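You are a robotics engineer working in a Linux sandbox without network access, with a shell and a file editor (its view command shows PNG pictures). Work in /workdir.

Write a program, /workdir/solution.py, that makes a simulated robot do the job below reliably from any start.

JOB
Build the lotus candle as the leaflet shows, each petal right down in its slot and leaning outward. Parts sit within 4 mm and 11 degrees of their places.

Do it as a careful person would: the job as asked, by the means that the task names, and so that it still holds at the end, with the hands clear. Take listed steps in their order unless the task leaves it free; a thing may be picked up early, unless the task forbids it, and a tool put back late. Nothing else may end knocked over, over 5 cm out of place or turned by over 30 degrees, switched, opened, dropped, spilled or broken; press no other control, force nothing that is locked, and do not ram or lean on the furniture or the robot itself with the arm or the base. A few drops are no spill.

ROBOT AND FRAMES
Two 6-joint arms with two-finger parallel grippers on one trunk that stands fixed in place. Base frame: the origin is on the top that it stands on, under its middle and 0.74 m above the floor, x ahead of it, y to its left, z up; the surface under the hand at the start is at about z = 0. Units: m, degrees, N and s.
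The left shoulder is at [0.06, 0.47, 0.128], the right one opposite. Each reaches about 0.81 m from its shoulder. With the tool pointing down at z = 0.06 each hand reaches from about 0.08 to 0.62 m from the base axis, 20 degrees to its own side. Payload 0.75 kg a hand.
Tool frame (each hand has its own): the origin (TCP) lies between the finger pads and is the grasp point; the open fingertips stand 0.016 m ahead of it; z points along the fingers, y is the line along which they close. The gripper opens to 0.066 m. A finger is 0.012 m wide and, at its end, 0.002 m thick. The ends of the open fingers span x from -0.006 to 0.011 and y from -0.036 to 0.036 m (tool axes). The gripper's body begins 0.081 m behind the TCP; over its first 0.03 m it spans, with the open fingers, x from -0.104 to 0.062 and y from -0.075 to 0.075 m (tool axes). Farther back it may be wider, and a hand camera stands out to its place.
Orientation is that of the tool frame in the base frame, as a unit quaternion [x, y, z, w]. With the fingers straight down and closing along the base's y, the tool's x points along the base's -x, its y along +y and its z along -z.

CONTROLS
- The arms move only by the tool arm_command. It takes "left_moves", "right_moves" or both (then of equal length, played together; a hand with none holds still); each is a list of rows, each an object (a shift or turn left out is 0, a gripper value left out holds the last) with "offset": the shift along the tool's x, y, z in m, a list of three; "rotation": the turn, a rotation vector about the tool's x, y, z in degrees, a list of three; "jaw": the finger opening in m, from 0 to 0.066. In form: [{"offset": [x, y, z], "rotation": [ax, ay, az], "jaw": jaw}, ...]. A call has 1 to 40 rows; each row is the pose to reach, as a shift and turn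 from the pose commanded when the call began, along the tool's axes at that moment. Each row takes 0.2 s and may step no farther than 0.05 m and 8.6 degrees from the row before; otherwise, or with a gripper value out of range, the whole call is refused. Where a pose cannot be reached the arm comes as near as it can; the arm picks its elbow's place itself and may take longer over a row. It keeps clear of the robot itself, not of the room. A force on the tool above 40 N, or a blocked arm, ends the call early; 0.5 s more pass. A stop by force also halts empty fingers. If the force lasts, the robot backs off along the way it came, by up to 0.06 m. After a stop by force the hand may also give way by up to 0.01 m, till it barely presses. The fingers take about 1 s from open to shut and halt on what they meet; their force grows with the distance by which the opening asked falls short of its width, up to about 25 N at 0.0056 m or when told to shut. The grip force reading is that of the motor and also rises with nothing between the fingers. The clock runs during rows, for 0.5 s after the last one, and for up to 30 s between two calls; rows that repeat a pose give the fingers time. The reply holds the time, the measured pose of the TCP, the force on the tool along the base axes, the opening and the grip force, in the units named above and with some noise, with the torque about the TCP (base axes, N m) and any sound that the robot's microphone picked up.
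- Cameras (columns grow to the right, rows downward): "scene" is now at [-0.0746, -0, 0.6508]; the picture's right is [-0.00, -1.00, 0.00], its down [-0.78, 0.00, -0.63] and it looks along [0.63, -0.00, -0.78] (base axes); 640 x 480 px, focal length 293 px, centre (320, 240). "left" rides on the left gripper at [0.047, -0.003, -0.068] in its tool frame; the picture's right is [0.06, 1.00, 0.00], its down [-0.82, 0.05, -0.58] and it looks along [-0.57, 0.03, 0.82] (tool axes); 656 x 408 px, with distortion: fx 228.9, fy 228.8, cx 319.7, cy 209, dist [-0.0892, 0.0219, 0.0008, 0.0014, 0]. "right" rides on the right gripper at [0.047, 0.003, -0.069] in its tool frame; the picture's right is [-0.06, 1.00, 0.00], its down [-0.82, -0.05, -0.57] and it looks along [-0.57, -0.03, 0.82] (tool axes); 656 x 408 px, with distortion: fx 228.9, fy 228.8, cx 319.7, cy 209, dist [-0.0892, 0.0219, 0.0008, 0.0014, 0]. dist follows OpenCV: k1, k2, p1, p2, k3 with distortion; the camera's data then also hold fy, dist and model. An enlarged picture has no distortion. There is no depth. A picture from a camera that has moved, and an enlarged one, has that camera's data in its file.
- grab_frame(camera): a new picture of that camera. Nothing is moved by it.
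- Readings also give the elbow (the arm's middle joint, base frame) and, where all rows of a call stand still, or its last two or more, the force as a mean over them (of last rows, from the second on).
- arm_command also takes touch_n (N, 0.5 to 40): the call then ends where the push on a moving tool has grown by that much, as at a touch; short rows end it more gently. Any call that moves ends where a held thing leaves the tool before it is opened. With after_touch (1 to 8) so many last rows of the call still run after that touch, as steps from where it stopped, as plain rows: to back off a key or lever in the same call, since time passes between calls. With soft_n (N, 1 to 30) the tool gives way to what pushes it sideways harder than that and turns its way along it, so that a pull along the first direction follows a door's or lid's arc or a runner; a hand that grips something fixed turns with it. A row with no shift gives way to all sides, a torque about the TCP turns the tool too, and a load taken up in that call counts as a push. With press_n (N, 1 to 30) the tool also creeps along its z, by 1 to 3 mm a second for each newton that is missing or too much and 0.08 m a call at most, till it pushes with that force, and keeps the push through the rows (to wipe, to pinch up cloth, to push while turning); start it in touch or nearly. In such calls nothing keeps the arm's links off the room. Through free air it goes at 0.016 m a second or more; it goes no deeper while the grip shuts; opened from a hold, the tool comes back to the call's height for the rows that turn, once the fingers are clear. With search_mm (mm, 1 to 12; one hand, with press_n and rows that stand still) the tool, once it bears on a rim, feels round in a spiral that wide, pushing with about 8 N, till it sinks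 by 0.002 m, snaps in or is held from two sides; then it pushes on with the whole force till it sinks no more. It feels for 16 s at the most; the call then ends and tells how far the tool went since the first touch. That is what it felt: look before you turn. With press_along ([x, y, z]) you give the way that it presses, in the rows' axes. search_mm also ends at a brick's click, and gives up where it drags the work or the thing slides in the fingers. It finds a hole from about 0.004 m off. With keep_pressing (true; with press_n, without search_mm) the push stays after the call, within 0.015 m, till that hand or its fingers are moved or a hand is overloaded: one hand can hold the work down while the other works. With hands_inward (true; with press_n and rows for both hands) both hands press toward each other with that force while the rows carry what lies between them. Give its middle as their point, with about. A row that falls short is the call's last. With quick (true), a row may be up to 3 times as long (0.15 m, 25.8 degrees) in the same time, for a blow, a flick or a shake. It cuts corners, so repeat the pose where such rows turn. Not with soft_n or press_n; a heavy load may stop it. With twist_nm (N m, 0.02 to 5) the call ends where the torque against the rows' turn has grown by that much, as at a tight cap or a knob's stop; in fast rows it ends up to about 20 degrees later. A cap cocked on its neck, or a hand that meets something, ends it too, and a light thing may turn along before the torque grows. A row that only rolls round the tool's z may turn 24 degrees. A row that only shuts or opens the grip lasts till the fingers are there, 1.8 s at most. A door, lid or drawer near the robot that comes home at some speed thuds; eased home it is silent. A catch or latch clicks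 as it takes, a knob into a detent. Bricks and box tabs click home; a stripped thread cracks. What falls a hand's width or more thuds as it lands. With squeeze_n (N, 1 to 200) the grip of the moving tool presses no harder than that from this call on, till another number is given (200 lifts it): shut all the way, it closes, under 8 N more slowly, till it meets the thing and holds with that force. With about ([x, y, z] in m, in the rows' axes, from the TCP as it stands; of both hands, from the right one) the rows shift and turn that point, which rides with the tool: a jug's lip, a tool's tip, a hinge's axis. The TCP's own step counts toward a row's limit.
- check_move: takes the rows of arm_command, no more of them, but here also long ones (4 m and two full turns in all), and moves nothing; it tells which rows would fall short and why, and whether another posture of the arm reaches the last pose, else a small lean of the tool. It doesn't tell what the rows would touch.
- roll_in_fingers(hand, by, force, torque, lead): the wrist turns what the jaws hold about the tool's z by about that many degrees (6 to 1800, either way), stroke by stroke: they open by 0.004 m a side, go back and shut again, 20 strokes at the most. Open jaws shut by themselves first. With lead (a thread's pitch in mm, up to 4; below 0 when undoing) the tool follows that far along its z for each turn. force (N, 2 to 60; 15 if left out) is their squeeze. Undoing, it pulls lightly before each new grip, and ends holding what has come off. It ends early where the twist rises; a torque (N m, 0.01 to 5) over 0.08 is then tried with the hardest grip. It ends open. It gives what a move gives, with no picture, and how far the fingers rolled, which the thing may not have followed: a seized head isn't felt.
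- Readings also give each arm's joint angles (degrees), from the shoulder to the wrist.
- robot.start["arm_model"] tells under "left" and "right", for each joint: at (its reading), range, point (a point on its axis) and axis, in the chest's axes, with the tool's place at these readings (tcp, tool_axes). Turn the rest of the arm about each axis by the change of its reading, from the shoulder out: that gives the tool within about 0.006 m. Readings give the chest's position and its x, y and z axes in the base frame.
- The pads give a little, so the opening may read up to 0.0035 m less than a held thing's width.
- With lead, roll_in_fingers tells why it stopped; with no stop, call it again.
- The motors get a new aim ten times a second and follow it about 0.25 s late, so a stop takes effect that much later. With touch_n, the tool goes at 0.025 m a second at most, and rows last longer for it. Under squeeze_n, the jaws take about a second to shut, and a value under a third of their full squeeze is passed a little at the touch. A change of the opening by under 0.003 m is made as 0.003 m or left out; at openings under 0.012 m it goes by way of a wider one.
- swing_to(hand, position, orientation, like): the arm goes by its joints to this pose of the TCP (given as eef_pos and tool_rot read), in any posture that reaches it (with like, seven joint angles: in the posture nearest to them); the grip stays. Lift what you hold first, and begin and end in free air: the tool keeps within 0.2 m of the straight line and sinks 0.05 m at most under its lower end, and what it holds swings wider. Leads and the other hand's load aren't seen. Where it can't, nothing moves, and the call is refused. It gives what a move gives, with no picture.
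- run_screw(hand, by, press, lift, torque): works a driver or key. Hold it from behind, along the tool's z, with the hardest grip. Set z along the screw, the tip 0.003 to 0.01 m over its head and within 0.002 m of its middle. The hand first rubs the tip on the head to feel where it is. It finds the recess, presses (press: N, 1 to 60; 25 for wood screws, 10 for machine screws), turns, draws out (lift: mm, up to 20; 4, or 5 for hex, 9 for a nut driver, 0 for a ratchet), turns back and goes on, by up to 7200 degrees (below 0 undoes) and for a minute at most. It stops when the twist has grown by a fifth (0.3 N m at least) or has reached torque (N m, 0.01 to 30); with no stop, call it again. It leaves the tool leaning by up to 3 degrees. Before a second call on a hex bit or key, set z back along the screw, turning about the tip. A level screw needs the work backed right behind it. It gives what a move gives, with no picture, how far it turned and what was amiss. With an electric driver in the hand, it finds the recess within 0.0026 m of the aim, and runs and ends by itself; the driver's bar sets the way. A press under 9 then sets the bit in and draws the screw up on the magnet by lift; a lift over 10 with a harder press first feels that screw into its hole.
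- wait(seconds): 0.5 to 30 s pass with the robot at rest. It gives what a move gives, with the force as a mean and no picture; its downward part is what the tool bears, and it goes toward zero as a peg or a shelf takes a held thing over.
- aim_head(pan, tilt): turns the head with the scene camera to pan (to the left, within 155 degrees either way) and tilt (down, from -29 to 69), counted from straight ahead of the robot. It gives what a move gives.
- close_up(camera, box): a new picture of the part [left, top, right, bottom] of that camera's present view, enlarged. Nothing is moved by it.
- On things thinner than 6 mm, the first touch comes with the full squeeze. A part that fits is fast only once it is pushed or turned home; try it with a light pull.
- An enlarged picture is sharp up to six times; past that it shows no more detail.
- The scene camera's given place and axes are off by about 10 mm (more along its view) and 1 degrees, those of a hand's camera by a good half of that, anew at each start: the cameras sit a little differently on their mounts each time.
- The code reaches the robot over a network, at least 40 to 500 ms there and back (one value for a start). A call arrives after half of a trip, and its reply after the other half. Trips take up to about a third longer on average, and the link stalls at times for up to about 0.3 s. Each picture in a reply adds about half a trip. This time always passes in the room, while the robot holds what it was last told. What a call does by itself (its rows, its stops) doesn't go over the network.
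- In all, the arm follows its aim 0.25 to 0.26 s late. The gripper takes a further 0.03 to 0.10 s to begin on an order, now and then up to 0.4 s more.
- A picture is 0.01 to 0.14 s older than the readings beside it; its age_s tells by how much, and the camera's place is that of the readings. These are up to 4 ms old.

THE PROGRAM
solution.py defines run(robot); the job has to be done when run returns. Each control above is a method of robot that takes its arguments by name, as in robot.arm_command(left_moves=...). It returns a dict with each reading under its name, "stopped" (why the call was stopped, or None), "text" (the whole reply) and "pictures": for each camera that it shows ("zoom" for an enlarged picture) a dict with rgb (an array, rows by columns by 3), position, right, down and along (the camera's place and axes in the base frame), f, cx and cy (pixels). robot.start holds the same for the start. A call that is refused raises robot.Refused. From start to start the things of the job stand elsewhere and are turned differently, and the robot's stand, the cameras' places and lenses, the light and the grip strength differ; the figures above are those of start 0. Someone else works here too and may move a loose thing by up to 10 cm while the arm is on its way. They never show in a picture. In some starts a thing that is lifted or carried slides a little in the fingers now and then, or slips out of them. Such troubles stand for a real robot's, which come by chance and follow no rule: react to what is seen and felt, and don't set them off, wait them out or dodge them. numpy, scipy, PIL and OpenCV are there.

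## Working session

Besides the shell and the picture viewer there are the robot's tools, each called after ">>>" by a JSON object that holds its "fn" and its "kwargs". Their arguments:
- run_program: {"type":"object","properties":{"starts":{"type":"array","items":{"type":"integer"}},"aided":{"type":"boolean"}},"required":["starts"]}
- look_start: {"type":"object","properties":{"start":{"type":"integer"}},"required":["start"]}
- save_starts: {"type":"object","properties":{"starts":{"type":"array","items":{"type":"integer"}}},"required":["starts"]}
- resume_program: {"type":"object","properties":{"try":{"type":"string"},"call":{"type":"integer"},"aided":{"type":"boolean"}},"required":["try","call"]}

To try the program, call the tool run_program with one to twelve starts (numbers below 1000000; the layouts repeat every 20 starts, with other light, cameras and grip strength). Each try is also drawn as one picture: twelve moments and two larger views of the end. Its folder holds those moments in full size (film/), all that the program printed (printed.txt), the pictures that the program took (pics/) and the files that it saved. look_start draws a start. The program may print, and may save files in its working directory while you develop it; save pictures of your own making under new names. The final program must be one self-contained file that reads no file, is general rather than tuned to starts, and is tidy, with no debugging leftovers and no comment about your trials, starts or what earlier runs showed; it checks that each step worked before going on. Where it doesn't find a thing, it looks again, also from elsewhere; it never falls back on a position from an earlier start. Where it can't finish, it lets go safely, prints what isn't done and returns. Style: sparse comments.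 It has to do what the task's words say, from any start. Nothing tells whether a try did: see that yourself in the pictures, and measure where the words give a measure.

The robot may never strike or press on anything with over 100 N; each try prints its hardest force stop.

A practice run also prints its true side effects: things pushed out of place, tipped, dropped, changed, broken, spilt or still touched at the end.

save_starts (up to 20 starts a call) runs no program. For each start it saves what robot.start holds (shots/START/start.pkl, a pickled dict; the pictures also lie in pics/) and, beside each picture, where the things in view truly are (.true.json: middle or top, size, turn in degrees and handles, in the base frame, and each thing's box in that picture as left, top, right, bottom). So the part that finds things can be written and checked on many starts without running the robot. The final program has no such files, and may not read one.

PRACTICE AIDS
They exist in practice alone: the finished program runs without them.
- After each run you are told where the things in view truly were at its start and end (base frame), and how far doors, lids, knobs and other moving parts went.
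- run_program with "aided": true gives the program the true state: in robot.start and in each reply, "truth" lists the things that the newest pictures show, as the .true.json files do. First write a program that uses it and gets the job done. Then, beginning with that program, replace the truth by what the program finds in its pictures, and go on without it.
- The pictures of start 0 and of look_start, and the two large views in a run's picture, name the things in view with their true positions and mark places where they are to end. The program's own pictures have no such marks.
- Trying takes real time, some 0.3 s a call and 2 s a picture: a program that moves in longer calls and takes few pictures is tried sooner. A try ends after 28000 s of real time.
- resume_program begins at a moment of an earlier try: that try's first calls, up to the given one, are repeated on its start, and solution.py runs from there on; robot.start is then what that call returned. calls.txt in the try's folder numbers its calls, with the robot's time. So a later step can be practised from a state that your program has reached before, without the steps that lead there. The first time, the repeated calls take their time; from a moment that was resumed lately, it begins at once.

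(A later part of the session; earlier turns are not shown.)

```bash
cd /workdir && cat src/plan.py
```

```text
# ---------------------------------------------------------------- planning

DOWN = ry(math.pi)
STANDOFF, HOVER = 40 * MM, 30 * MM
WIDE, NARROW, FORK = 13 * MM, 6 * MM, 13 * MM
BEST_PITCH = -10
DETOUR, AIMLESS, STAGE = 4.0, 12.0, 20.0
DOUBT = 40 * MM


class Grip:
    """The tool's pose in a part's frame, with the two points that the pads touch."""

    def __init__(self, pose, contacts, cost, slack=WIDE):
        self.pose, self.contacts, self.cost = pose, contacts, cost
        self.width = norm(contacts[0] - contacts[1])
        self.opening = self.width + slack
        self.pinches = self.width < 1.5 * PINCH

    def at(self, pose, slack=WIDE):
        return Grip(pose, self.contacts, self.cost, slack)

    @property
    def pitch(self):
        return math.atan2(-self.pose[0, 2], -self.pose[2, 2])

    @property
    def sees_foot(self):
        """Whether the camera looks at the part's inner side, as it must for seating."""
        across = self.width > 20 * MM and abs(self.pose[1, 1]) > math.cos(30 * DEG)
        return across and self.pose[0, 0] < 0 and -56 * DEG < self.pitch < 16 * DEG

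    def off_centre(self):
        return abs(apply(inv(self.pose), self.contacts)[:, 1].mean())

    def spare(self):
        """How far the contacts lie inside the pads' edges."""
        x, _, z = apply(inv(self.pose), self.contacts).T
        return float(np.minimum(FINGERTIP - z, pad_half_width(z) - np.abs(x - PAD_MIDDLE)).min())


def pad_half_width(z):
    return 6 * MM + 0.27 * (FINGERTIP - z)


def skews_of(shape):
    """Turns of the closing line: about the tab, across it, in the blade's plane and out of it."""
    skews = [np.zeros(3)]
    if shape.kind in RINGS:
        lying = ry(shape.flat[0])
        for axis, angles in [([0, 0, 1], (10, 20)), ([1, 0, 0], (11, 22)),
                             (lying[2, :3], (8, 16, 23)), (lying[0, :3], (16,))]:
            skews += [np.array(axis) * side * angle * DEG for angle in angles for side in (1, -1)]
    return skews


def grips_of(shape):
    grips = []
    for rank, (site, half, depth) in enumerate(shape.sites):
        contacts = apply(site, np.outer([1, -1], [0, half, 0]))
        pitches = range(-180, 180, 10 if half > PINCH / 2 else 20)
        skews = skews_of(shape) if rank < 2 else [np.zeros(3)]
        for pitch, skew, flip in itertools.product(pitches, skews, (0, math.pi)):
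            turned = to_pose(np.r_[0, 0, 0, skew]) @ ry(pitch * DEG) @ DOWN @ rz(flip)
            pose = site @ turned @ shift(-PAD_MIDDLE, 0, -depth)
            grip = Grip(pose, contacts, (norm(skew) / (14 * DEG)) ** 2 + min(rank ** 2, 4))
            x, y, z = apply(inv(grip.pose), shape.cloud).T
            between = (z < FINGERTIP) & (np.abs(x - PAD_MIDDLE) < pad_half_width(z))
            if np.abs(y[between]).max() < half + 1.2 * MM and z.min() > -60 * MM and grip.spare() > 2 * MM:
                grips.append(grip)
    return sorted(grips, key=lambda grip: grip.cost)


GRIPS = {kind: grips_of(shape) for kind, shape in SHAPES.items()}
SEATING_GRIPS = {kind: [grip for grip in grips if grip.sees_foot] for kind, grips in GRIPS.items()}
WAYS_DOWN = {kind: shape.ways_down() for kind, shape in SHAPES.items()}


def releases(kind, grip, slant=62 * DEG):
    """Those of the ways down that leave room for a hand with this grip, cheapest first."""
    found = []
    tips = np.vstack([finger_points(opening) for opening in (grip.width, grip.opening)])
    for cost, pose, stage in WAYS_DOWN[kind]:
        tool = pose @ grip.pose
        if -tool[2, 2] > math.cos(slant):
            drop = max(0.5 * MM, MM - apply(tool, tips)[:, 2].min(), 7 * MM - apply(tool, HAND_POINTS)[:, 2].min())
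            found += [(cost + stage * STAGE + drop / (5 * MM), moved(pose, [0, 0, drop]), stage)] * int(drop < 9 * MM)
    return sorted(found, key=lambda way: way[0])


def leans(angles):
    """Upright, and tipped by each of these angles (degrees) to eight sides."""
    return [np.eye(4)] + [rz(i * 45 * DEG) @ rx(angle * DEG) @ rz(-i * 45 * DEG) for angle in angles for i in range(8)]


def arm_points(arm, q):
    """Points along the underside of the forearm."""
    frames = arm.kin.frames(q)
    line = np.linspace(frames[2][:3, 3], frames[4][:3, 3], 12)
    return (line[:, None] + circle(6) * 30 * MM - [0, 0, 30 * MM]).reshape(-1, 3)


def folds_onto_itself(arm, q):
    if q[4] < 90 * DEG:
        return False
    frames = arm.kin.frames(q)
    x, y, z = apply(inv(frames[4] @ ry(-q[4])) @ frames[-1], HAND_POINTS[HAND_POINTS[:, 2] > -0.145]).T
    return bool(np.any((x < 0) & (np.hypot(y, z) < 40 * MM)))


def leeway(arm, q, opening=JAW_OPEN):
    """The hand's room toward the foot of its own arm; with less than DOUBT the robot may hold it back."""
    points = apply(arm.kin.forward(q - arm.offset), np.vstack([HAND_POINTS, finger_points(opening)]))
    return np.linalg.norm(points - arm.kin.shoulder + [0, 0, 0.1], axis=1).min() - 97 * MM


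class Hop:
    """One arm takes a part from the pose source by that grip, for a slot or for the table."""

    def __init__(self, cost, arm, part, source, grip, slot=None):
        self.cost, self.arm, self.part, self.source, self.grip, self.slot = cost, arm, part, source, grip, slot
        self.goal = slot
        self.tries = 0

    @property
    def grips(self):
        """Whether the shut fingers have anything between them."""
        return self.arm.opening > 0.12 * self.grip.width


Laying = namedtuple("Laying", "cost pose rested")


class Planner:
    """Chooses grips and places in the room as it is now. A lenient one keeps smaller margins."""

    def __init__(self, room, arms, lenient=False):
        self.room, self.arms = room, arms
        self.margin = (1.2 if lenient else 4) * DEG
        self.body_gap = (0 if lenient else 4) * MM
        self.grow = (0 if lenient else 2) * MM
        self.least_spare = (-0.6 if lenient else 1.5) * MM
        self.slant = (74 if lenient else 62) * DEG
        self.floor = room.floor(self.grow)
        self.known = {}

    def remember(self, key, compute):
            self.known[key] = compute()

    def maps(self, without):
        """The heights without that part: as they are, and with room to spare."""
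        def compute():
            heights = self.room.heights(without, self.grow)
            return heights, heights.grown(4 * MM)

        return self.remember(("maps", without), compute)

    def strain(self, arm, tool, grip, rise, without):
        """The cost of having the hand there and of leaving along its axis or straight up."""
        q = arm.solve(tool, self.margin)
        if q is None or folds_onto_itself(arm, q):
            return NEVER
        exits = [tool @ shift(z=-STANDOFF), moved(tool, [0, 0, rise])]
        postures = [q] + [arm.kin.inverse(T, q) for T in exits]
        if not all(arm.allows(p, self.margin) for p in postures):
            return NEVER
        room = min(leeway(arm, p, grip.opening) for p in postures[:2])
        if room < 8 * MM or self.room.is_vain(tool):
            return NEVER
        poses = [tool, tool @ shift(z=-STANDOFF / 2), exits[0]]
        tips = np.vstack([finger_points(grip.opening), finger_points(grip.width)])
        fingers = np.vstack([apply(T, tips) for T in poses])
        body = np.vstack([apply(T, HAND_POINTS) for T in poses] + [arm_points(arm, q)]) - [0, 0, self.body_gap + MM]
        tight, roomy = self.maps(without)
        if tight.clearance(fingers) < 0 or tight.clearance(body) < 0:
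            return NEVER
        crowded = 0.7 * (roomy.clearance(fingers) < 0) + 0.7 * (roomy.clearance(body - [0, 0, 4 * MM]) < 0)
        stretched = max(0.0, 1 - (min(p[2] for p in postures) - 25 * DEG) / (25 * DEG))
        cramped = 8 * max(0.0, 1 - room / DOUBT) ** 1.5
        wound_up = 0.5 * max(0.0, 1 - arm.kin.margin(q - arm.offset) / (15 * DEG))
        return crowded + stretched + cramped + wound_up

    def rise_needed(self, tool, grip, without):
        """How far the tool must rise for its fingertips to clear what the part lies on."""
        tips = np.vstack([both_sides(FINGER[0], opening) for opening in (grip.width, grip.opening)]).reshape(-1, 3)
        return max(0.0, 0.7 * MM - self.maps(without)[0].clearance(apply(tool, tips)))

    def pick(self, arm, part, grip, without):
        def compute():
            best = None
            for slack, turned in itertools.product((WIDE, NARROW), part.shape.turns):
                source = part.pose @ turned
                tool = source @ grip.pose
                if tool[2, 2] > -0.45 or (best and slack == NARROW):
                    continue
                tool = moved(tool, [0, 0, self.rise_needed(tool, grip.at(tool, slack), without)])
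                fitted = grip.at(inv(source) @ tool, slack)
                spare = fitted.spare()
                if spare > self.least_spare and fitted.off_centre() < 0.3 * slack:
                    cost = grip.cost * (1 if part.sunk else 1.5)
                    cost += max(0.0, 1 - spare / (4 * MM), 3 - spare / (0.6 * MM))
                    cost += self.strain(arm, tool, fitted, 25 * MM, without) + 1.5 * (slack == NARROW)
                    if cost < (best.cost if best else NEVER):
                        best = Hop(cost, arm, part, source, fitted)
            return best

        return self.remember(("pick", arm, part, grip), compute)

    def seating(self, arm, grip, slot, without=None):
        """The cost of seating a part held like that, and the best of its seats."""
        def compute():
            shape, seat = SHAPES[slot[0]], self.room.seat(slot)
            options = [(self.strain(arm, seat @ turned @ grip.pose, grip, HOVER + shape.depth, without), turned)
                       for turned in shape.turns]
            cost, turned = min(options, key=lambda option: option[0])
            return cost + ((grip.pitch / DEG - BEST_PITCH) / 32) ** 2, turned

        return self.remember(("seat", arm, grip, slot), compute) if grip.sees_foot else (NEVER, None)

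    def direct(self, part, slot, without):
        """The best hop that takes the part straight to the slot, or None."""
        best, gone = None, without if without and self.room.over_base(without.middle, 0.07) else None
        for grip, arm in itertools.product(SEATING_GRIPS[slot[0]], self.arms):
            limit = best.cost if best else NEVER
            if grip.cost < limit and grip.cost + self.seating(arm, grip, slot, gone)[0] < limit:
                hop = self.pick(arm, part, grip, without)
                cost = hop.cost + self.seating(arm, grip, slot, gone)[0] if hop else NEVER
                if cost < limit:
                    best = Hop(cost, arm, part, hop.source, hop.grip, slot)
        return best

    def openness(self, without):
        """How far each spot of the table is from whatever stands on it."""
        bare = (self.maps(without)[0].grid == 0).astype(np.uint8)
        return Heights(cv2.distanceTransform(bare, cv2.DIST_L2, 3) * MM)

    def from_shoulders(self, points):
        return np.min([np.linalg.norm((points - shoulder)[..., :2], axis=-1) for shoulder in self.room.shoulders], 0)

    def free_spots(self, without):
        def compute():
            grid = np.array(list(itertools.product(np.arange(0.08, 0.5, 0.01), np.arange(-0.5, 0.5, 0.01), [0])))
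            free = self.openness(without).at(grid) * (self.from_shoulders(grid) > 0.24)
            order = np.argsort(0.25 * np.abs(grid[:, 1]) - np.minimum(free, 0.09))
            spots = []
            for point in grid[order][free[order] > 48 * MM]:
                if len(spots) < 12 and all(norm(point - other) > 55 * MM for other in spots):
                    spots.append(point)
            return spots

        return self.remember(("spots", without), compute)

    def lyings(self, shape, stage, without):
        """Free places, each with such a part as it would lie there: on the table, or propped on a rack's edge."""
        def compute():
            pose = shape.resting(ry(shape.stages[stage]))
            if stage == 0 and shape.prop_gap:
                sides = [levelled(rack) @ rz(angle * DEG) for rack in self.room.racks for angle in range(0, 360, 90)]
                edges = [T @ shift(-RACK_HALF - shape.prop_gap, y) for T in sides for y in np.linspace(-0.08, 0.08, 9)]
                places = [place for place in edges if on_table(place[:3, 3], 0.07)
                          and self.maps(without)[1].clearance(apply(place @ pose, shape.cloud)) > -7.5 * MM]
            else:
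                spots = self.free_spots(without)
                places = [shift(*spot) @ rz(yaw * DEG) for spot in spots for yaw in range(0, 360, 30)]
            return [(place, Part(shape, place @ pose)) for place in places]

        return self.remember(("lyings", shape, stage, without), compute)

    def onward(self, lying, stage, slots, without):
        """The cost of the next hop from there: to one of the slots, or to an earlier stage."""
        kind = lying.shape.kind
        if stage:
            grips = self.remember(("turning", kind, stage), lambda: [
                grip for grip in GRIPS[kind]
                if grip.cost in (0, 1) and any(way[2] < stage for way in releases(kind, grip))])
            hops = [self.pick(arm, lying, grip, without) for grip in grips for arm in self.arms]
        else:
            hops = [self.direct(lying, slot, without) for slot in slots]
        return min([hop.cost for hop in hops if hop] + [AIMLESS + 5 * abs(lying.pose[1, 3])])

    def rests(self, part, stage, slots):
        """The lyings, each with the cost of going on from there; best first."""
        def compute():
            found = [(self.onward(lying, stage, slots, part), place, lying.pose)
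                     for place, lying in self.lyings(part.shape, stage, part)]
            return sorted(found, key=lambda option: option[0])

        return self.remember(("rests", part, stage, tuple(slots)), compute)

    def laying(self, arm, part, grip, slots, limit=NEVER):
        """The best way, cheaper than the limit, to lay the held part down and go on from there; or None."""
        best = None
        for cost, pose, stage in releases(part.shape.kind, grip, self.slant)[:4]:
            for onward, place, rested in self.rests(part, stage, slots) if cost < limit else []:
                if cost + onward >= limit:
                    break
                total = cost + onward + self.strain(arm, place @ pose @ grip.pose, grip, STANDOFF, part)
                if total < limit:
                    best, limit = Laying(total, place @ pose, rested), total
        return best

    def detour(self, part, slots):
        """The best hop that lays the part where it can be taken anew, at the worst just as it hangs; or None."""
        kind = part.shape.kind
        picks = filter(None, (self.pick(arm, part, grip, part) for grip in GRIPS[kind] for arm in self.arms))
        options = [(hop.cost + min([way[0] for way in releases(kind, hop.grip, self.slant)] + [4 * STAGE]), hop)
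                   for hop in picks]
        best = None
        for _, hop in sorted(options, key=lambda option: option[0])[:24]:
            limit = best.cost if best else NEVER
            laying = self.laying(hop.arm, part, hop.grip, slots, limit - hop.cost)
            cost = hop.cost + (laying.cost if laying else 4 * STAGE)
            if cost < limit:
                best = Hop(cost, hop.arm, part, hop.source, hop.grip)
        return best

    def slides(self, part):
        """The best level shift in each direction that the part is free to slide in; most open end first."""
        heights, openness = self.maps(part)[0], self.openness(part)
        points = apply(part.pose, part.shape.cloud)
        snagged = np.sum(points[:, 2] + 2 * MM < heights.at(points))
        found = []
        for way in circle(24):
            ends = []
            for far in np.arange(0.005, 0.16, 0.005):
                end = part.middle + way * far
                blocked = np.sum(points[:, 2] + 2 * MM < heights.at(points + way * far)) > snagged + 3
                if blocked or not on_table(end, 0.06):
                    break
                reach = self.from_shoulders(end)
                gain = min(openness.at(end), 0.05) + min(reach, 0.22) - max(reach - 0.45, 0) - 0.1 * far
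                if far > 0.02:
                    ends.append((gain, way * far))
            found += sorted(ends, key=lambda option: -option[0])[:1]
        return [offset for _, offset in sorted(found, key=lambda option: -option[0])]

    def push(self, part):
        """An arm, the tool pose with its fingertips behind the part, and the shift that pushes the part clear."""
        points = apply(part.pose, part.shape.cloud) - part.middle * [1, 1, 0]
        fork = Grip(np.eye(4), np.zeros((2, 3)), 0.0, FORK)
        tips = both_sides(FINGER[0], FORK).reshape(-1, 3)
        arms = [arm for arm in self.arms if norm(part.middle - arm.kin.shoulder) < 0.68]
        slides = self.slides(part)
        tried = part.failures % max(len(slides), 1)
        for offset in slides[tried:] + slides[:tried]:
            way = unit(offset)
            lane = points[np.abs(np.cross(points, way)[:, 2]) < FORK]
            options = []
            for arm, lean, yaw in itertools.product(arms, leans((20, 40)), range(0, 360, 30)):
                tool = lean @ rz(yaw * DEG) @ DOWN @ shift(-PAD_MIDDLE, 0, -FINGERTIP)
                back = (lane @ way).min() - (apply(tool, tips) @ way).max() - 7 * MM
                tool = moved(tool, part.middle * [1, 1, 0] + way * back)
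                tool = moved(tool, [0, 0, 2 * MM - self.floor.clearance(apply(tool, tips))])
                if apply(tool, tips)[:, 2].min() < lane[:, 2].max() - 1.5 * MM:
                    cost = self.strain(arm, tool, fork, STANDOFF, None) + tilt(lean) + abs(tool[:3, 1] @ way)
                    if cost < NEVER:
                        options.append((cost, arm, tool))
            best = None
            for cost, arm, tool in sorted(options, key=lambda option: option[0])[:16]:
                steps = np.arange(0.01, norm(offset) + 0.012, 0.01)
                free = list(itertools.takewhile(
                    lambda far: self.strain(arm, moved(tool, way * far), fork, STANDOFF, part) < NEVER, steps))
                if len(free) > 2 and (best is None or free[-1] > norm(best[2]) + 0.025):
                    best = arm, tool, way * free[-1]
            if best:
                return best
        return None

    def next_hop(self, parts, slots, later):
        """Shares the parts out among these slots and the later ones, and returns the easiest hop for these."""
        if not parts:
            return None
        if parts[0].shape.kind != slots[0][0]:
            return self.detour(parts[0], self.room.free_slots(parts[0].shape.kind)[:1])
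        hops = [[self.direct(part, slot, part) for slot in slots + later] for part in parts]
        costs = np.array([[hop.cost if hop else NEVER for hop in row] for row in hops])
        for j in np.flatnonzero(costs.max(0) > DETOUR):
            samples = self.lyings(parts[0].shape, 0, None)[:48]
            relayed = min([self.onward(lying, 0, [(slots + later)[j]], None) for _, lying in samples], default=AIMLESS)
            costs[:, j] = np.minimum(costs[:, j], DETOUR + relayed)
        costs += [[part.failures] for part in parts]
        costs[:, len(slots):] = 0.8 * costs[:, len(slots):] + 10
        for _, i, j in sorted((costs[i, j], i, j) for i, j in zip(*linear_sum_assignment(costs)) if j < len(slots)):
            hop = hops[i][j]
            if hop is None or hop.cost > DETOUR:
                other = self.detour(parts[i], [slots[j]])
                hop = other if other and (hop is None or other.cost + DETOUR / 2 < hop.cost) else hop
            if hop:
                hop.goal = slots[j]
                return hop
        direct = [hop for row in hops for hop in row[:len(slots)] if hop]
        others = direct or filter(None, (self.detour(part, slots) for part in parts))
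        return min(others, key=lambda hop: hop.cost, default=None)
```

```bash
cd /workdir && cat src/room.py && cat src/find.py
```

```text
# ---------------------------------------------------------------- the hand and what it must clear

FINGER = stack([(16, -4, 8, 0, 2), (0, -8.5, 12.5, 0.8, 8), (-38, -26, 23, 3, 25), (-50, -31, 31, 3, 29),
                (-70, -27, 27, 3, 33)])
FINGER_POINTS = surface(FINGER, 5.5 * MM)
HAND_POINTS = np.vstack([surface(stack([(low, *plan), (high, *plan)]), 10 * MM) for low, high, *plan in [
    (-104, -68, -41, 35, -81, 81), (-100, -65, 35, 67, -16, 16), (-140, -92, -112, -41, -30, 30),
    (-240, -104, -38, 38, -38, 38)]])
PAD_MIDDLE, FINGERTIP = 2 * MM, 16 * MM


def both_sides(points, opening):
    points = points + [0, opening / 2, 0]
    return np.stack([points, points * [1, -1, 1]])


def finger_points(opening):
    return both_sides(FINGER_POINTS, opening).reshape(-1, 3)


class Part:
    """A petal or the candle. It stands in a rack or in a slot of the base, or else it is loose."""

    def __init__(self, shape, pose, racked=False):
        self.shape, self.pose, self.racked = shape, pose, racked
        self.slot = None
        self.examined = False
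        self.failures = 0

    @property
    def middle(self):
        return apply(self.pose, self.shape.middle)

    @property
    def sunk(self):
        return self.racked or self.slot is not None


class Heights:
    """The top of whatever stands at each millimetre of the table."""

    corner = np.array([-0.3, -0.85])
    size = np.array([1200, 1700])

    def __init__(self, grid=None):
        self.grid = np.zeros(self.size[::-1], np.float32) if grid is None else grid

    def cells(self, points):
        return ((points[..., :2] - self.corner) / MM + 0.5).astype(np.int32).clip(0, self.size - 1)

    def at(self, points):
        cells = self.cells(np.asarray(points))
        return self.grid[cells[..., 1], cells[..., 0]]

    def clearance(self, points):
        return (points[..., 2] - self.at(points)).min(-1)

    def grown(self, margin):
        size = 2 * int(margin / MM) + 1
        grid = cv2.dilate(self.grid, np.ones((size, size), np.uint8))
        return Heights(grid + np.float32(margin) * (grid > 0))

    def window(self, cells, rim):
        low, high = np.maximum(cells.min(0) - rim, 0), cells.max(0) + rim + 1
        return self.grid[low[1]:high[1], low[0]:high[0]], cells - low

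    def add_prism(self, outline, top):
        window, cells = self.window(self.cells(outline), 0)
        np.maximum(window, cv2.fillConvexPoly(np.zeros_like(window), cells, top), out=window)

    def add_points(self, points, grow):
        window, cells = self.window(self.cells(points), grow)
        layer = np.zeros_like(window)
        np.maximum.at(layer, (cells[:, 1], cells[:, 0]), points[:, 2] + grow * MM)
        np.maximum(window, cv2.dilate(layer, disc(grow)), out=window)


class Room:
    def __init__(self, shoulders):
        self.shoulders = shoulders
        self.base = self.leaflet = None
        self.racks, self.parts, self.wedged = [], [], []
        self.vain = []  # tool poses not to be tried again, each with the turn that counts as the same
        self.clutter = 62 * MM

    @property
    def seated(self):
        return {part.slot: part for part in self.parts if part.slot}

    def seat(self, slot, base=None):
        """Where the foot of a part belongs."""
        return (self.base if base is None else base) @ slot_pose(*slot) @ shift(z=-SHAPES[slot[0]].depth)

    @staticmethod
    def sits(pose, seat, height):
        """Whether a part stands upright in that seat, at most that far above it."""
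        miss = inv(seat) @ pose
        return norm(miss[:2, 3]) < 3 * MM and -4 * MM < miss[2, 3] < height and tilt(miss) < 9 * DEG

    def is_vain(self, tool):
        return any(norm((tool - other)[:3, 3]) < 7 * MM and gap(tool, other)[1] < turned for other, turned in self.vain)

    def over_base(self, point, beyond=0.0):
        return norm((point - self.base[:3, 3])[:2]) < TIERS[0][0] + beyond

    def strays(self, without=None):
        """The parts that lie loose on the base or wedged against it, topmost first."""
        loose = [part for part in self.parts if not part.sunk and part is not without
                 and (self.over_base(part.middle) or any(norm(part.middle - spot) < 0.02 for spot in self.wedged))]
        return sorted(loose, key=lambda part: -part.middle[2])

    def free_slots(self, kind):
        return [(kind, i) for i in range(RINGS[kind][0] if kind in RINGS else 1) if (kind, i) not in self.seated]

    def slot_of(self, part):
        for slot in self.free_slots(part.shape.kind):
            facing = slot[0] == "wax" or gap(self.seat(slot), part.pose)[1] < 10 * DEG
            if facing and self.sits(part.pose, self.seat(slot), 2 * MM):
                return slot
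        return None

    @staticmethod
    def settled(part, pose):
        """The pose, brought down or up onto the table or a rack where it nearly lies on one."""
        if part.sunk:
            return pose
        lowest = apply(pose, part.shape.corners)[..., 2].min()
        level = min((0.0, RACK_TOP), key=lambda z: abs(z - lowest))
        return moved(pose, [0, 0, level - lowest]) if abs(level - lowest) < 3.5 * MM else pose

    def behind_leaflet(self, points):
        """How far the points lie behind the plane of the leaning leaflet."""
        if self.leaflet is None:
            return np.full(np.shape(points)[:-1], -NEVER)
        normal = unit(np.cross([0, 1, 0], LEAFLET.corners[1, 0] - LEAFLET.corners[0, 0]))
        return apply(inv(self.leaflet), points) @ normal

    def out_from_under(self, points):
        """The sideways shift that frees these points from under the leaflet."""
        behind = points[self.behind_leaflet(points) > 4 * MM]
        if not len(behind):
            return np.zeros(3)
        x, y, _ = apply(inv(self.leaflet), behind).T
        back, half, _ = LEAFLET.corners[1, 2]
        far = half + 10 * MM - np.abs(y).min() if x.min() < back + 0.02 else 0.0
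        return self.leaflet[:3, 1] * np.sign(y.mean()) * max(far, 0.0)

    def move_base(self, base):
        for part in self.seated.values():
            part.pose = base @ inv(self.base) @ part.pose
        self.base = base

    def floor(self, grow=2 * MM):
        """Heights of what a part may lie on, widened by grow."""
        heights = Heights()
        for radius, top in TIERS:
            heights.add_prism(apply(self.base, circle(48) * (radius + grow)), top)
        hole = heights.cells(apply(self.base, circle(24) * (HOLE_RADIUS + MM - grow)))
        cv2.fillConvexPoly(heights.grid, hole, TIERS[-1][1] - Candle.depth)
        for rack in self.racks:
            heights.add_prism(apply(rack, RACK.corners[0] + np.sign(RACK.corners[0]) * grow), RACK_TOP)
        for radius, top in [(55 * MM, 0.12), (34 * MM, 1.0)]:
            heights.add_prism(circle(24) * (radius + grow), top)
        for shoulder in self.shoulders:
            heights.add_prism(apply(rz(22.5 * DEG), circle(8) * (112 * MM + grow)) + shoulder, 14 * MM)
            heights.add_prism(stack([(0, -260, 0, -70, 70)])[0] + shoulder, 0.08)
            for radius, top in [(70 * MM, 0.09), (48 * MM, 0.2)]:
                heights.add_prism(circle(24) * (radius + grow) + shoulder, top)
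        return heights

    def fixtures(self, grow=2 * MM):
        """Heights of the floor and the leaflet; until the table has been surveyed, clutter may stand all over it."""
        heights = Heights(np.maximum(self.floor(grow).grid, self.clutter, dtype=np.float32))
        back, half, top = LEAFLET.corners[1, 2]
        for share in np.linspace(0.01, 1, 60) if self.leaflet is not None else []:
            plan = np.array([[x, half + 2 * grow, 0] for x in (share * back - 10 * MM - 2 * grow, back + 0.02)])
            heights.add_prism(apply(self.leaflet, np.vstack([plan, plan[::-1] * [1, -1, 1]])), share * top + grow)
        return heights

    def heights(self, without=None, grow=2 * MM):
        """Heights of everything. With no margin asked for, seated parts may be brushed, as they have play."""
        heights = self.fixtures(grow)
        for part in self.parts:
            if part is not without:
                doubt = 0 if part.slot or part.examined else 2
                give = 4 * MM if part.slot and not grow else 0.0
                heights.add_points(apply(part.pose, part.shape.skin) - [0, 0, give], max(round(grow / MM), 1) + doubt)
                if part.shape.kind == "wax":
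                    heights.add_points(apply(part.pose, [[0, 0, part.shape.height + 10 * MM]]), 5)
        return heights


# ---------------------------------------------------------------- finding things in pictures

def patches(mask):
    """The mask's connected patches, largest first."""
    _, labels, stats, _ = cv2.connectedComponentsWithStats(mask.astype(np.uint8))
    for label in 1 + np.argsort(-stats[1:, cv2.CC_STAT_AREA])[:60]:
        x, y, w, h, _ = stats[label]
        yield np.argwhere(labels[y:y + h, x:x + w] == label)[:, ::-1] + [x, y]


def on_table(point, inside=0.0):
    half_width = 0.6 if point[0] > 0.12 else 0.5
    return -0.14 + inside < point[0] < 0.76 - inside and abs(point[1]) < half_width - inside


def area_of(view, pixels, z):
    point = view.on_level(pixels.mean(0), z)
    return point, len(pixels) / view.scale(point) ** 2


def spot_base(view):
    """Roughly where the green of the base is, or None."""
    green = cv2.morphologyEx((view.share("green") > 0.6).astype(np.uint8), cv2.MORPH_OPEN, disc(1))
    paler = view.rgb[..., 1] > 60
    for pixels in patches(cv2.morphologyEx(green * paler, cv2.MORPH_CLOSE, disc(int(view.f / 50)))):
        point, area = area_of(view, pixels, 0.035)
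        if on_table(point) and 0.003 < area < 0.04:
            return point * [1, 1, 0]
    return None


def fit_base(model, view, guess, turns, reach):
    """The best fit of the base, turned from the guess by one of the angles and shifted by up to reach (mm)."""
    tries = sorted((slide(model, view, guess @ rz(angle * DEG), reach) for angle in turns), key=lambda t: -t[1])
    reaches = [r for r in (8, 6, 6, 5, 4, 3, 2, 1.5, 1, 0.6, 0.4) if r <= reach / 2]
    fits = [align(model, [view], pose, Prior(pose, 20, 6), reaches) for pose, _ in tries[:3]]
    return max(fits, key=lambda fit: fit.score)


def level_prior(pose, mm, degrees, frame=None):
    return Prior(pose, [mm, mm, 0.3], [0.2, 0.2, degrees], frame)


def find_racks(view):
    racks = []
    wood = cv2.morphologyEx((view.share("wood") > 0.5).astype(np.uint8), cv2.MORPH_OPEN, disc(2))
    for pixels in patches(wood):
        point, area = area_of(view, pixels, RACK_TOP)
        if on_table(point) and 0.008 < area < 0.07:
            plan = view.on_level(pixels, RACK_TOP)[:, :2] / MM
            centre, _, angle = cv2.minAreaRect(plan.astype(np.float32))
            pose = shift(*np.array(centre) * MM) @ rz(angle * DEG)
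            fit = align(RACK, [view], pose, level_prior(pose, 30, 15), [20, 14, 10, 6, 4, 2, 1.5])
            if fit.score > 0.35:
                racks.append(fit.pose)
    return racks


def find_leaflet(view, base):
    pose, score = shift(base[0, 3] + 0.22, base[1, 3]), 0.0
    for step, count, reach in [(6, 6, 160), (2, 3, 25), (0.7, 3, 6)]:
        tries = [slide(LEAFLET, view, pose @ rz(i * step * DEG), reach) for i in range(-count, count + 1)]
        pose, score = max(tries, key=lambda t: t[1])
    return pose if score > 0.12 else None


def outline_points(shape, view, pose):
    corners = view.project(shape.corners, pose)
    zoom = 60 / max(np.ptp(corners, axis=(0, 1)).max(), 1)
    origin = corners.min((0, 1))
    inner = cv2.erode(shape.draw((corners - origin) * zoom + 2, (65, 65)), disc(1))
    return (np.argwhere(inner)[:, ::-1] - 2) / zoom + origin


def filling(shape, view, pose):
    """The share of the silhouette that has the shape's colour."""
    inside = outline_points(shape, view, pose)
    inside = inside[view.shows(inside) & ~view.hides(inside, view.depth(apply(pose, shape.middle)) + 8 * MM)]
    return float(np.mean(view.read(view.share(shape.kind), inside) > 0.4)) if len(inside) > 10 else 0.0


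def foot_hidden(shape, view, pose):
    """Whether the rack's wood shows where the lowest part of the shape should."""
    upper = shape.draw(view.project(np.maximum(shape.corners, [-1, -1, 8 * MM]), pose), view.covered.shape)
    foot = cv2.erode(shape.mask(view, pose), disc(2)) > (upper | view.covered)
    return foot.sum() > 30 and view.share("wood")[foot].sum() > 1.5 * view.share(shape.kind)[foot].sum()


class Finder:
    """Explains the patches of one colour in a view by poses of the shape."""

    cell = 1.5 * MM

    def __init__(self, view, shape, room, known):
        self.view, self.shape, self.room = view, shape, room
        self.floor, self.tops = room.floor(0.0), room.floor(0.0)
        for part in known:
            self.tops.add_points(apply(part.pose, part.shape.skin), 1)
        colour = cv2.morphologyEx((view.share(shape.kind) > 0.5).astype(np.uint8), cv2.MORPH_OPEN, disc(1))
        self.image = colour.astype(np.float32) * 2 - 1
        self.image[view.covered > 0] = 0
        if room.leaflet is not None and room.behind_leaflet(view.pose[:3, 3]) < 0:
            self.image[view.hull(apply(room.leaflet, LEAFLET.points)) > 0] = 0
        for part in (part for part in known if part.shape is shape):
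            self.explain(shape, part.pose, 2.5)
        view.learn(known)
        self.image[(view.known < 9) & (self.image < 0)] = -0.2

    def explain(self, shape, pose, rim):
        reach = int(rim * MM * self.view.scale(pose[:3, 3]) + 0.5)
        hidden = cv2.dilate(shape.mask(self.view, pose), disc(min(max(reach, 1), 12))) > 0
        self.image[hidden & (self.image > 0)] = 0

    def anchors(self):
        """The thickest points of the unexplained patches, thickest first."""
        depth = cv2.distanceTransform((self.image > 0).astype(np.uint8), cv2.DIST_L2, 3)
        for pixels in patches(self.image > 0):
            point, area = area_of(self.view, pixels, 0.02)
            thick = depth[pixels[:, 1], pixels[:, 0]]
            if on_table(point) and 1.5e-4 < area < 0.012 and thick.max() > 2.5 * MM * self.view.scale(point):
                yield pixels[thick.argmax()].astype(float)

    def families(self, anchor):
        """Groups of trial poses, each with whether it stands in a slot and whether it is free to tilt."""
        shape, point = self.shape, self.view.on_level(anchor, 0.03)
        turned = [rz(angle * DEG) for angle in range(0, 360, 15)]
        for rack in self.room.racks if shape.kind in RINGS else []:
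            if np.abs(apply(inv(rack), point)[:2]).max() < 0.125:
                stands = [rz(heading(rack) + i * 90 * DEG) @ ry(shape.lean) for i in range(4)]
                yield [shape.resting(T, RACK_FLOOR) for T in stands], True, False
        seats = [self.room.seat(slot) for slot in self.room.free_slots(shape.kind)]
        if seats and self.room.over_base(point):
            yield [shift(z=seat[2, 3]) @ rz(heading(seat)) @ ry(shape.lean) for seat in seats], True, False
        around = self.floor.at(self.view.on_level(anchor, 0.015) + circle(12) * 0.02)
        levels = sorted({float(around.min()), float(min(around.max(), TIERS[-1][1]))})
        yield [shape.resting(T @ ry(pitch), z) for T in turned for pitch in shape.flat for z in levels], False, False
        tips = [rz(2 * math.pi * i / n) @ rx(angle * DEG) @ rz(-2 * math.pi * i / n)
                for angle, n in ((22, 6), (45, 8), (70, 10)) for i in range(n)]
        for level in [sum(levels) / len(levels)] + [0.03, 0.045, 0.06, 0.01] * self.room.over_base(point):
            yield [shape.resting(T @ tip @ ry(pitch), level)
                   for T in turned[::2] for tip in tips for pitch in shape.flat], False, True

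    def best_poses(self, anchor, trials, count):
        view, shape = self.view, self.shape
        step = self.cell * view.scale(view.on_level(anchor, 0.02))
        half, play = 38, 14
        line = np.arange(-half - play, half + play + 1) * step
        grid = anchor + np.stack(np.meshgrid(line, line), -1)
        crop = view.read(self.image, grid) * view.shows(grid)
        ranked = []
        for trial in trials:
            centre = apply(trial, shape.cloud).mean(0)
            pose = moved(trial, view.on_level(anchor, centre[2]) - centre)
            inside = shape.draw((view.project(shape.corners, pose) - anchor) / step + half, (2 * half + 1,) * 2)
            template = 1.5 * inside.astype(np.float32) - 0.5 * cv2.dilate(inside, disc(2)).astype(np.float32)
            _, score, _, place = cv2.minMaxLoc(cv2.matchTemplate(crop, template, cv2.TM_CCORR))
            goal = view.on_level(anchor + (np.array(place) - play) * step, centre[2])
            ranked.append((score, moved(trial, goal - centre)))
        chosen = []
        for _, pose in sorted(ranked, key=lambda t: -t[0]):
            if len(chosen) < count and all(gap(pose, other)[1] > 28 * DEG for other in chosen):
                chosen.append(pose)
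        return chosen

    def fit(self, pose, sunk, free, views):
        shape = self.shape
        frame = shift(*apply(pose, shape.middle))
        prior = Prior(pose, 12, 20, frame) if free else Prior(pose, [12, 12, 1], [1, 1, 15], frame)
        with shape.above(shape.depth + MM if sunk else -1):
            fit = align(shape, views, pose, prior, [8, 6, 4, 3, 2, 1.5, 1, 0.6][0 if free else 2:])
            if len(views) == 2:
                a, b = (align(shape, [view], fit.pose, Prior(fit.pose, 3, 2, frame), [3, 2, 1, 0.6]) for view in views)
                far, turned = gap(a.pose @ shift(*shape.middle), b.pose @ shift(*shape.middle))
                score = (a.score + b.score) / 2 - max(far / (10 * MM) - 0.4, 0) - max(turned / (20 * DEG) - 0.2, 0)
                if score > fit.score:
                    fit.pose, fit.score = blend(a.pose, b.pose, 0.5), score
        fit.score *= np.mean([filling(shape, view, fit.pose) for view in views]) / (0.85 if sunk else 1)
        return fit

    def rate(self, pose, sunk, free, views):
        """The part fitted from that pose on, and its score, which is lower if it floats or sinks in."""
        fit = self.fit(pose, sunk, free, views)
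        points = apply(fit.pose, self.shape.cloud)
        over_floor, over_all = (np.percentile(points[:, 2] - heights.at(points), 3) * (not sunk)
                                for heights in (self.floor, self.tops))
        score = fit.score - 0.05 * free - 20 * max(-over_floor - 3 * MM, 0) - 5 * max(over_all - 6 * MM, 0)
        return Part(self.shape, fit.pose, sunk and not self.room.over_base(fit.pose[:3, 3])), score

    def part_at(self, anchor, views, enough):
        """The part that fits best there, and its score."""
        found = [(None, 0.0)]
        for trials, sunk, free in self.families(anchor):
            poses = self.best_poses(anchor, trials, 1 if sunk else 6 if free else 3)
            found += [self.rate(pose, sunk, free, views) for pose in poses]
            found.sort(key=lambda pair: -pair[1])
            if found[0][1] > enough:
                return found[0]
        found += [self.rate(part.pose @ flip, False, True, views)
                  for part, _ in found[:2] if part for flip in self.shape.flips]
        return max(found, key=lambda pair: pair[1])

    def parts(self):
        found = []
        for _ in range(24):
            anchor = next(self.anchors(), None)
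            if anchor is None:
                break
            part, score = self.part_at(anchor, [self.view], 0.72)
            if score > 0.3:
                found.append((part, score))
                self.explain(part.shape, part.pose, 3)
            reach = int(14 * MM * self.view.scale(self.view.on_level(anchor, 0.02)))
            cv2.circle(self.image, tuple(anchor.astype(int)), reach, 0.0, -1)
        return found
```

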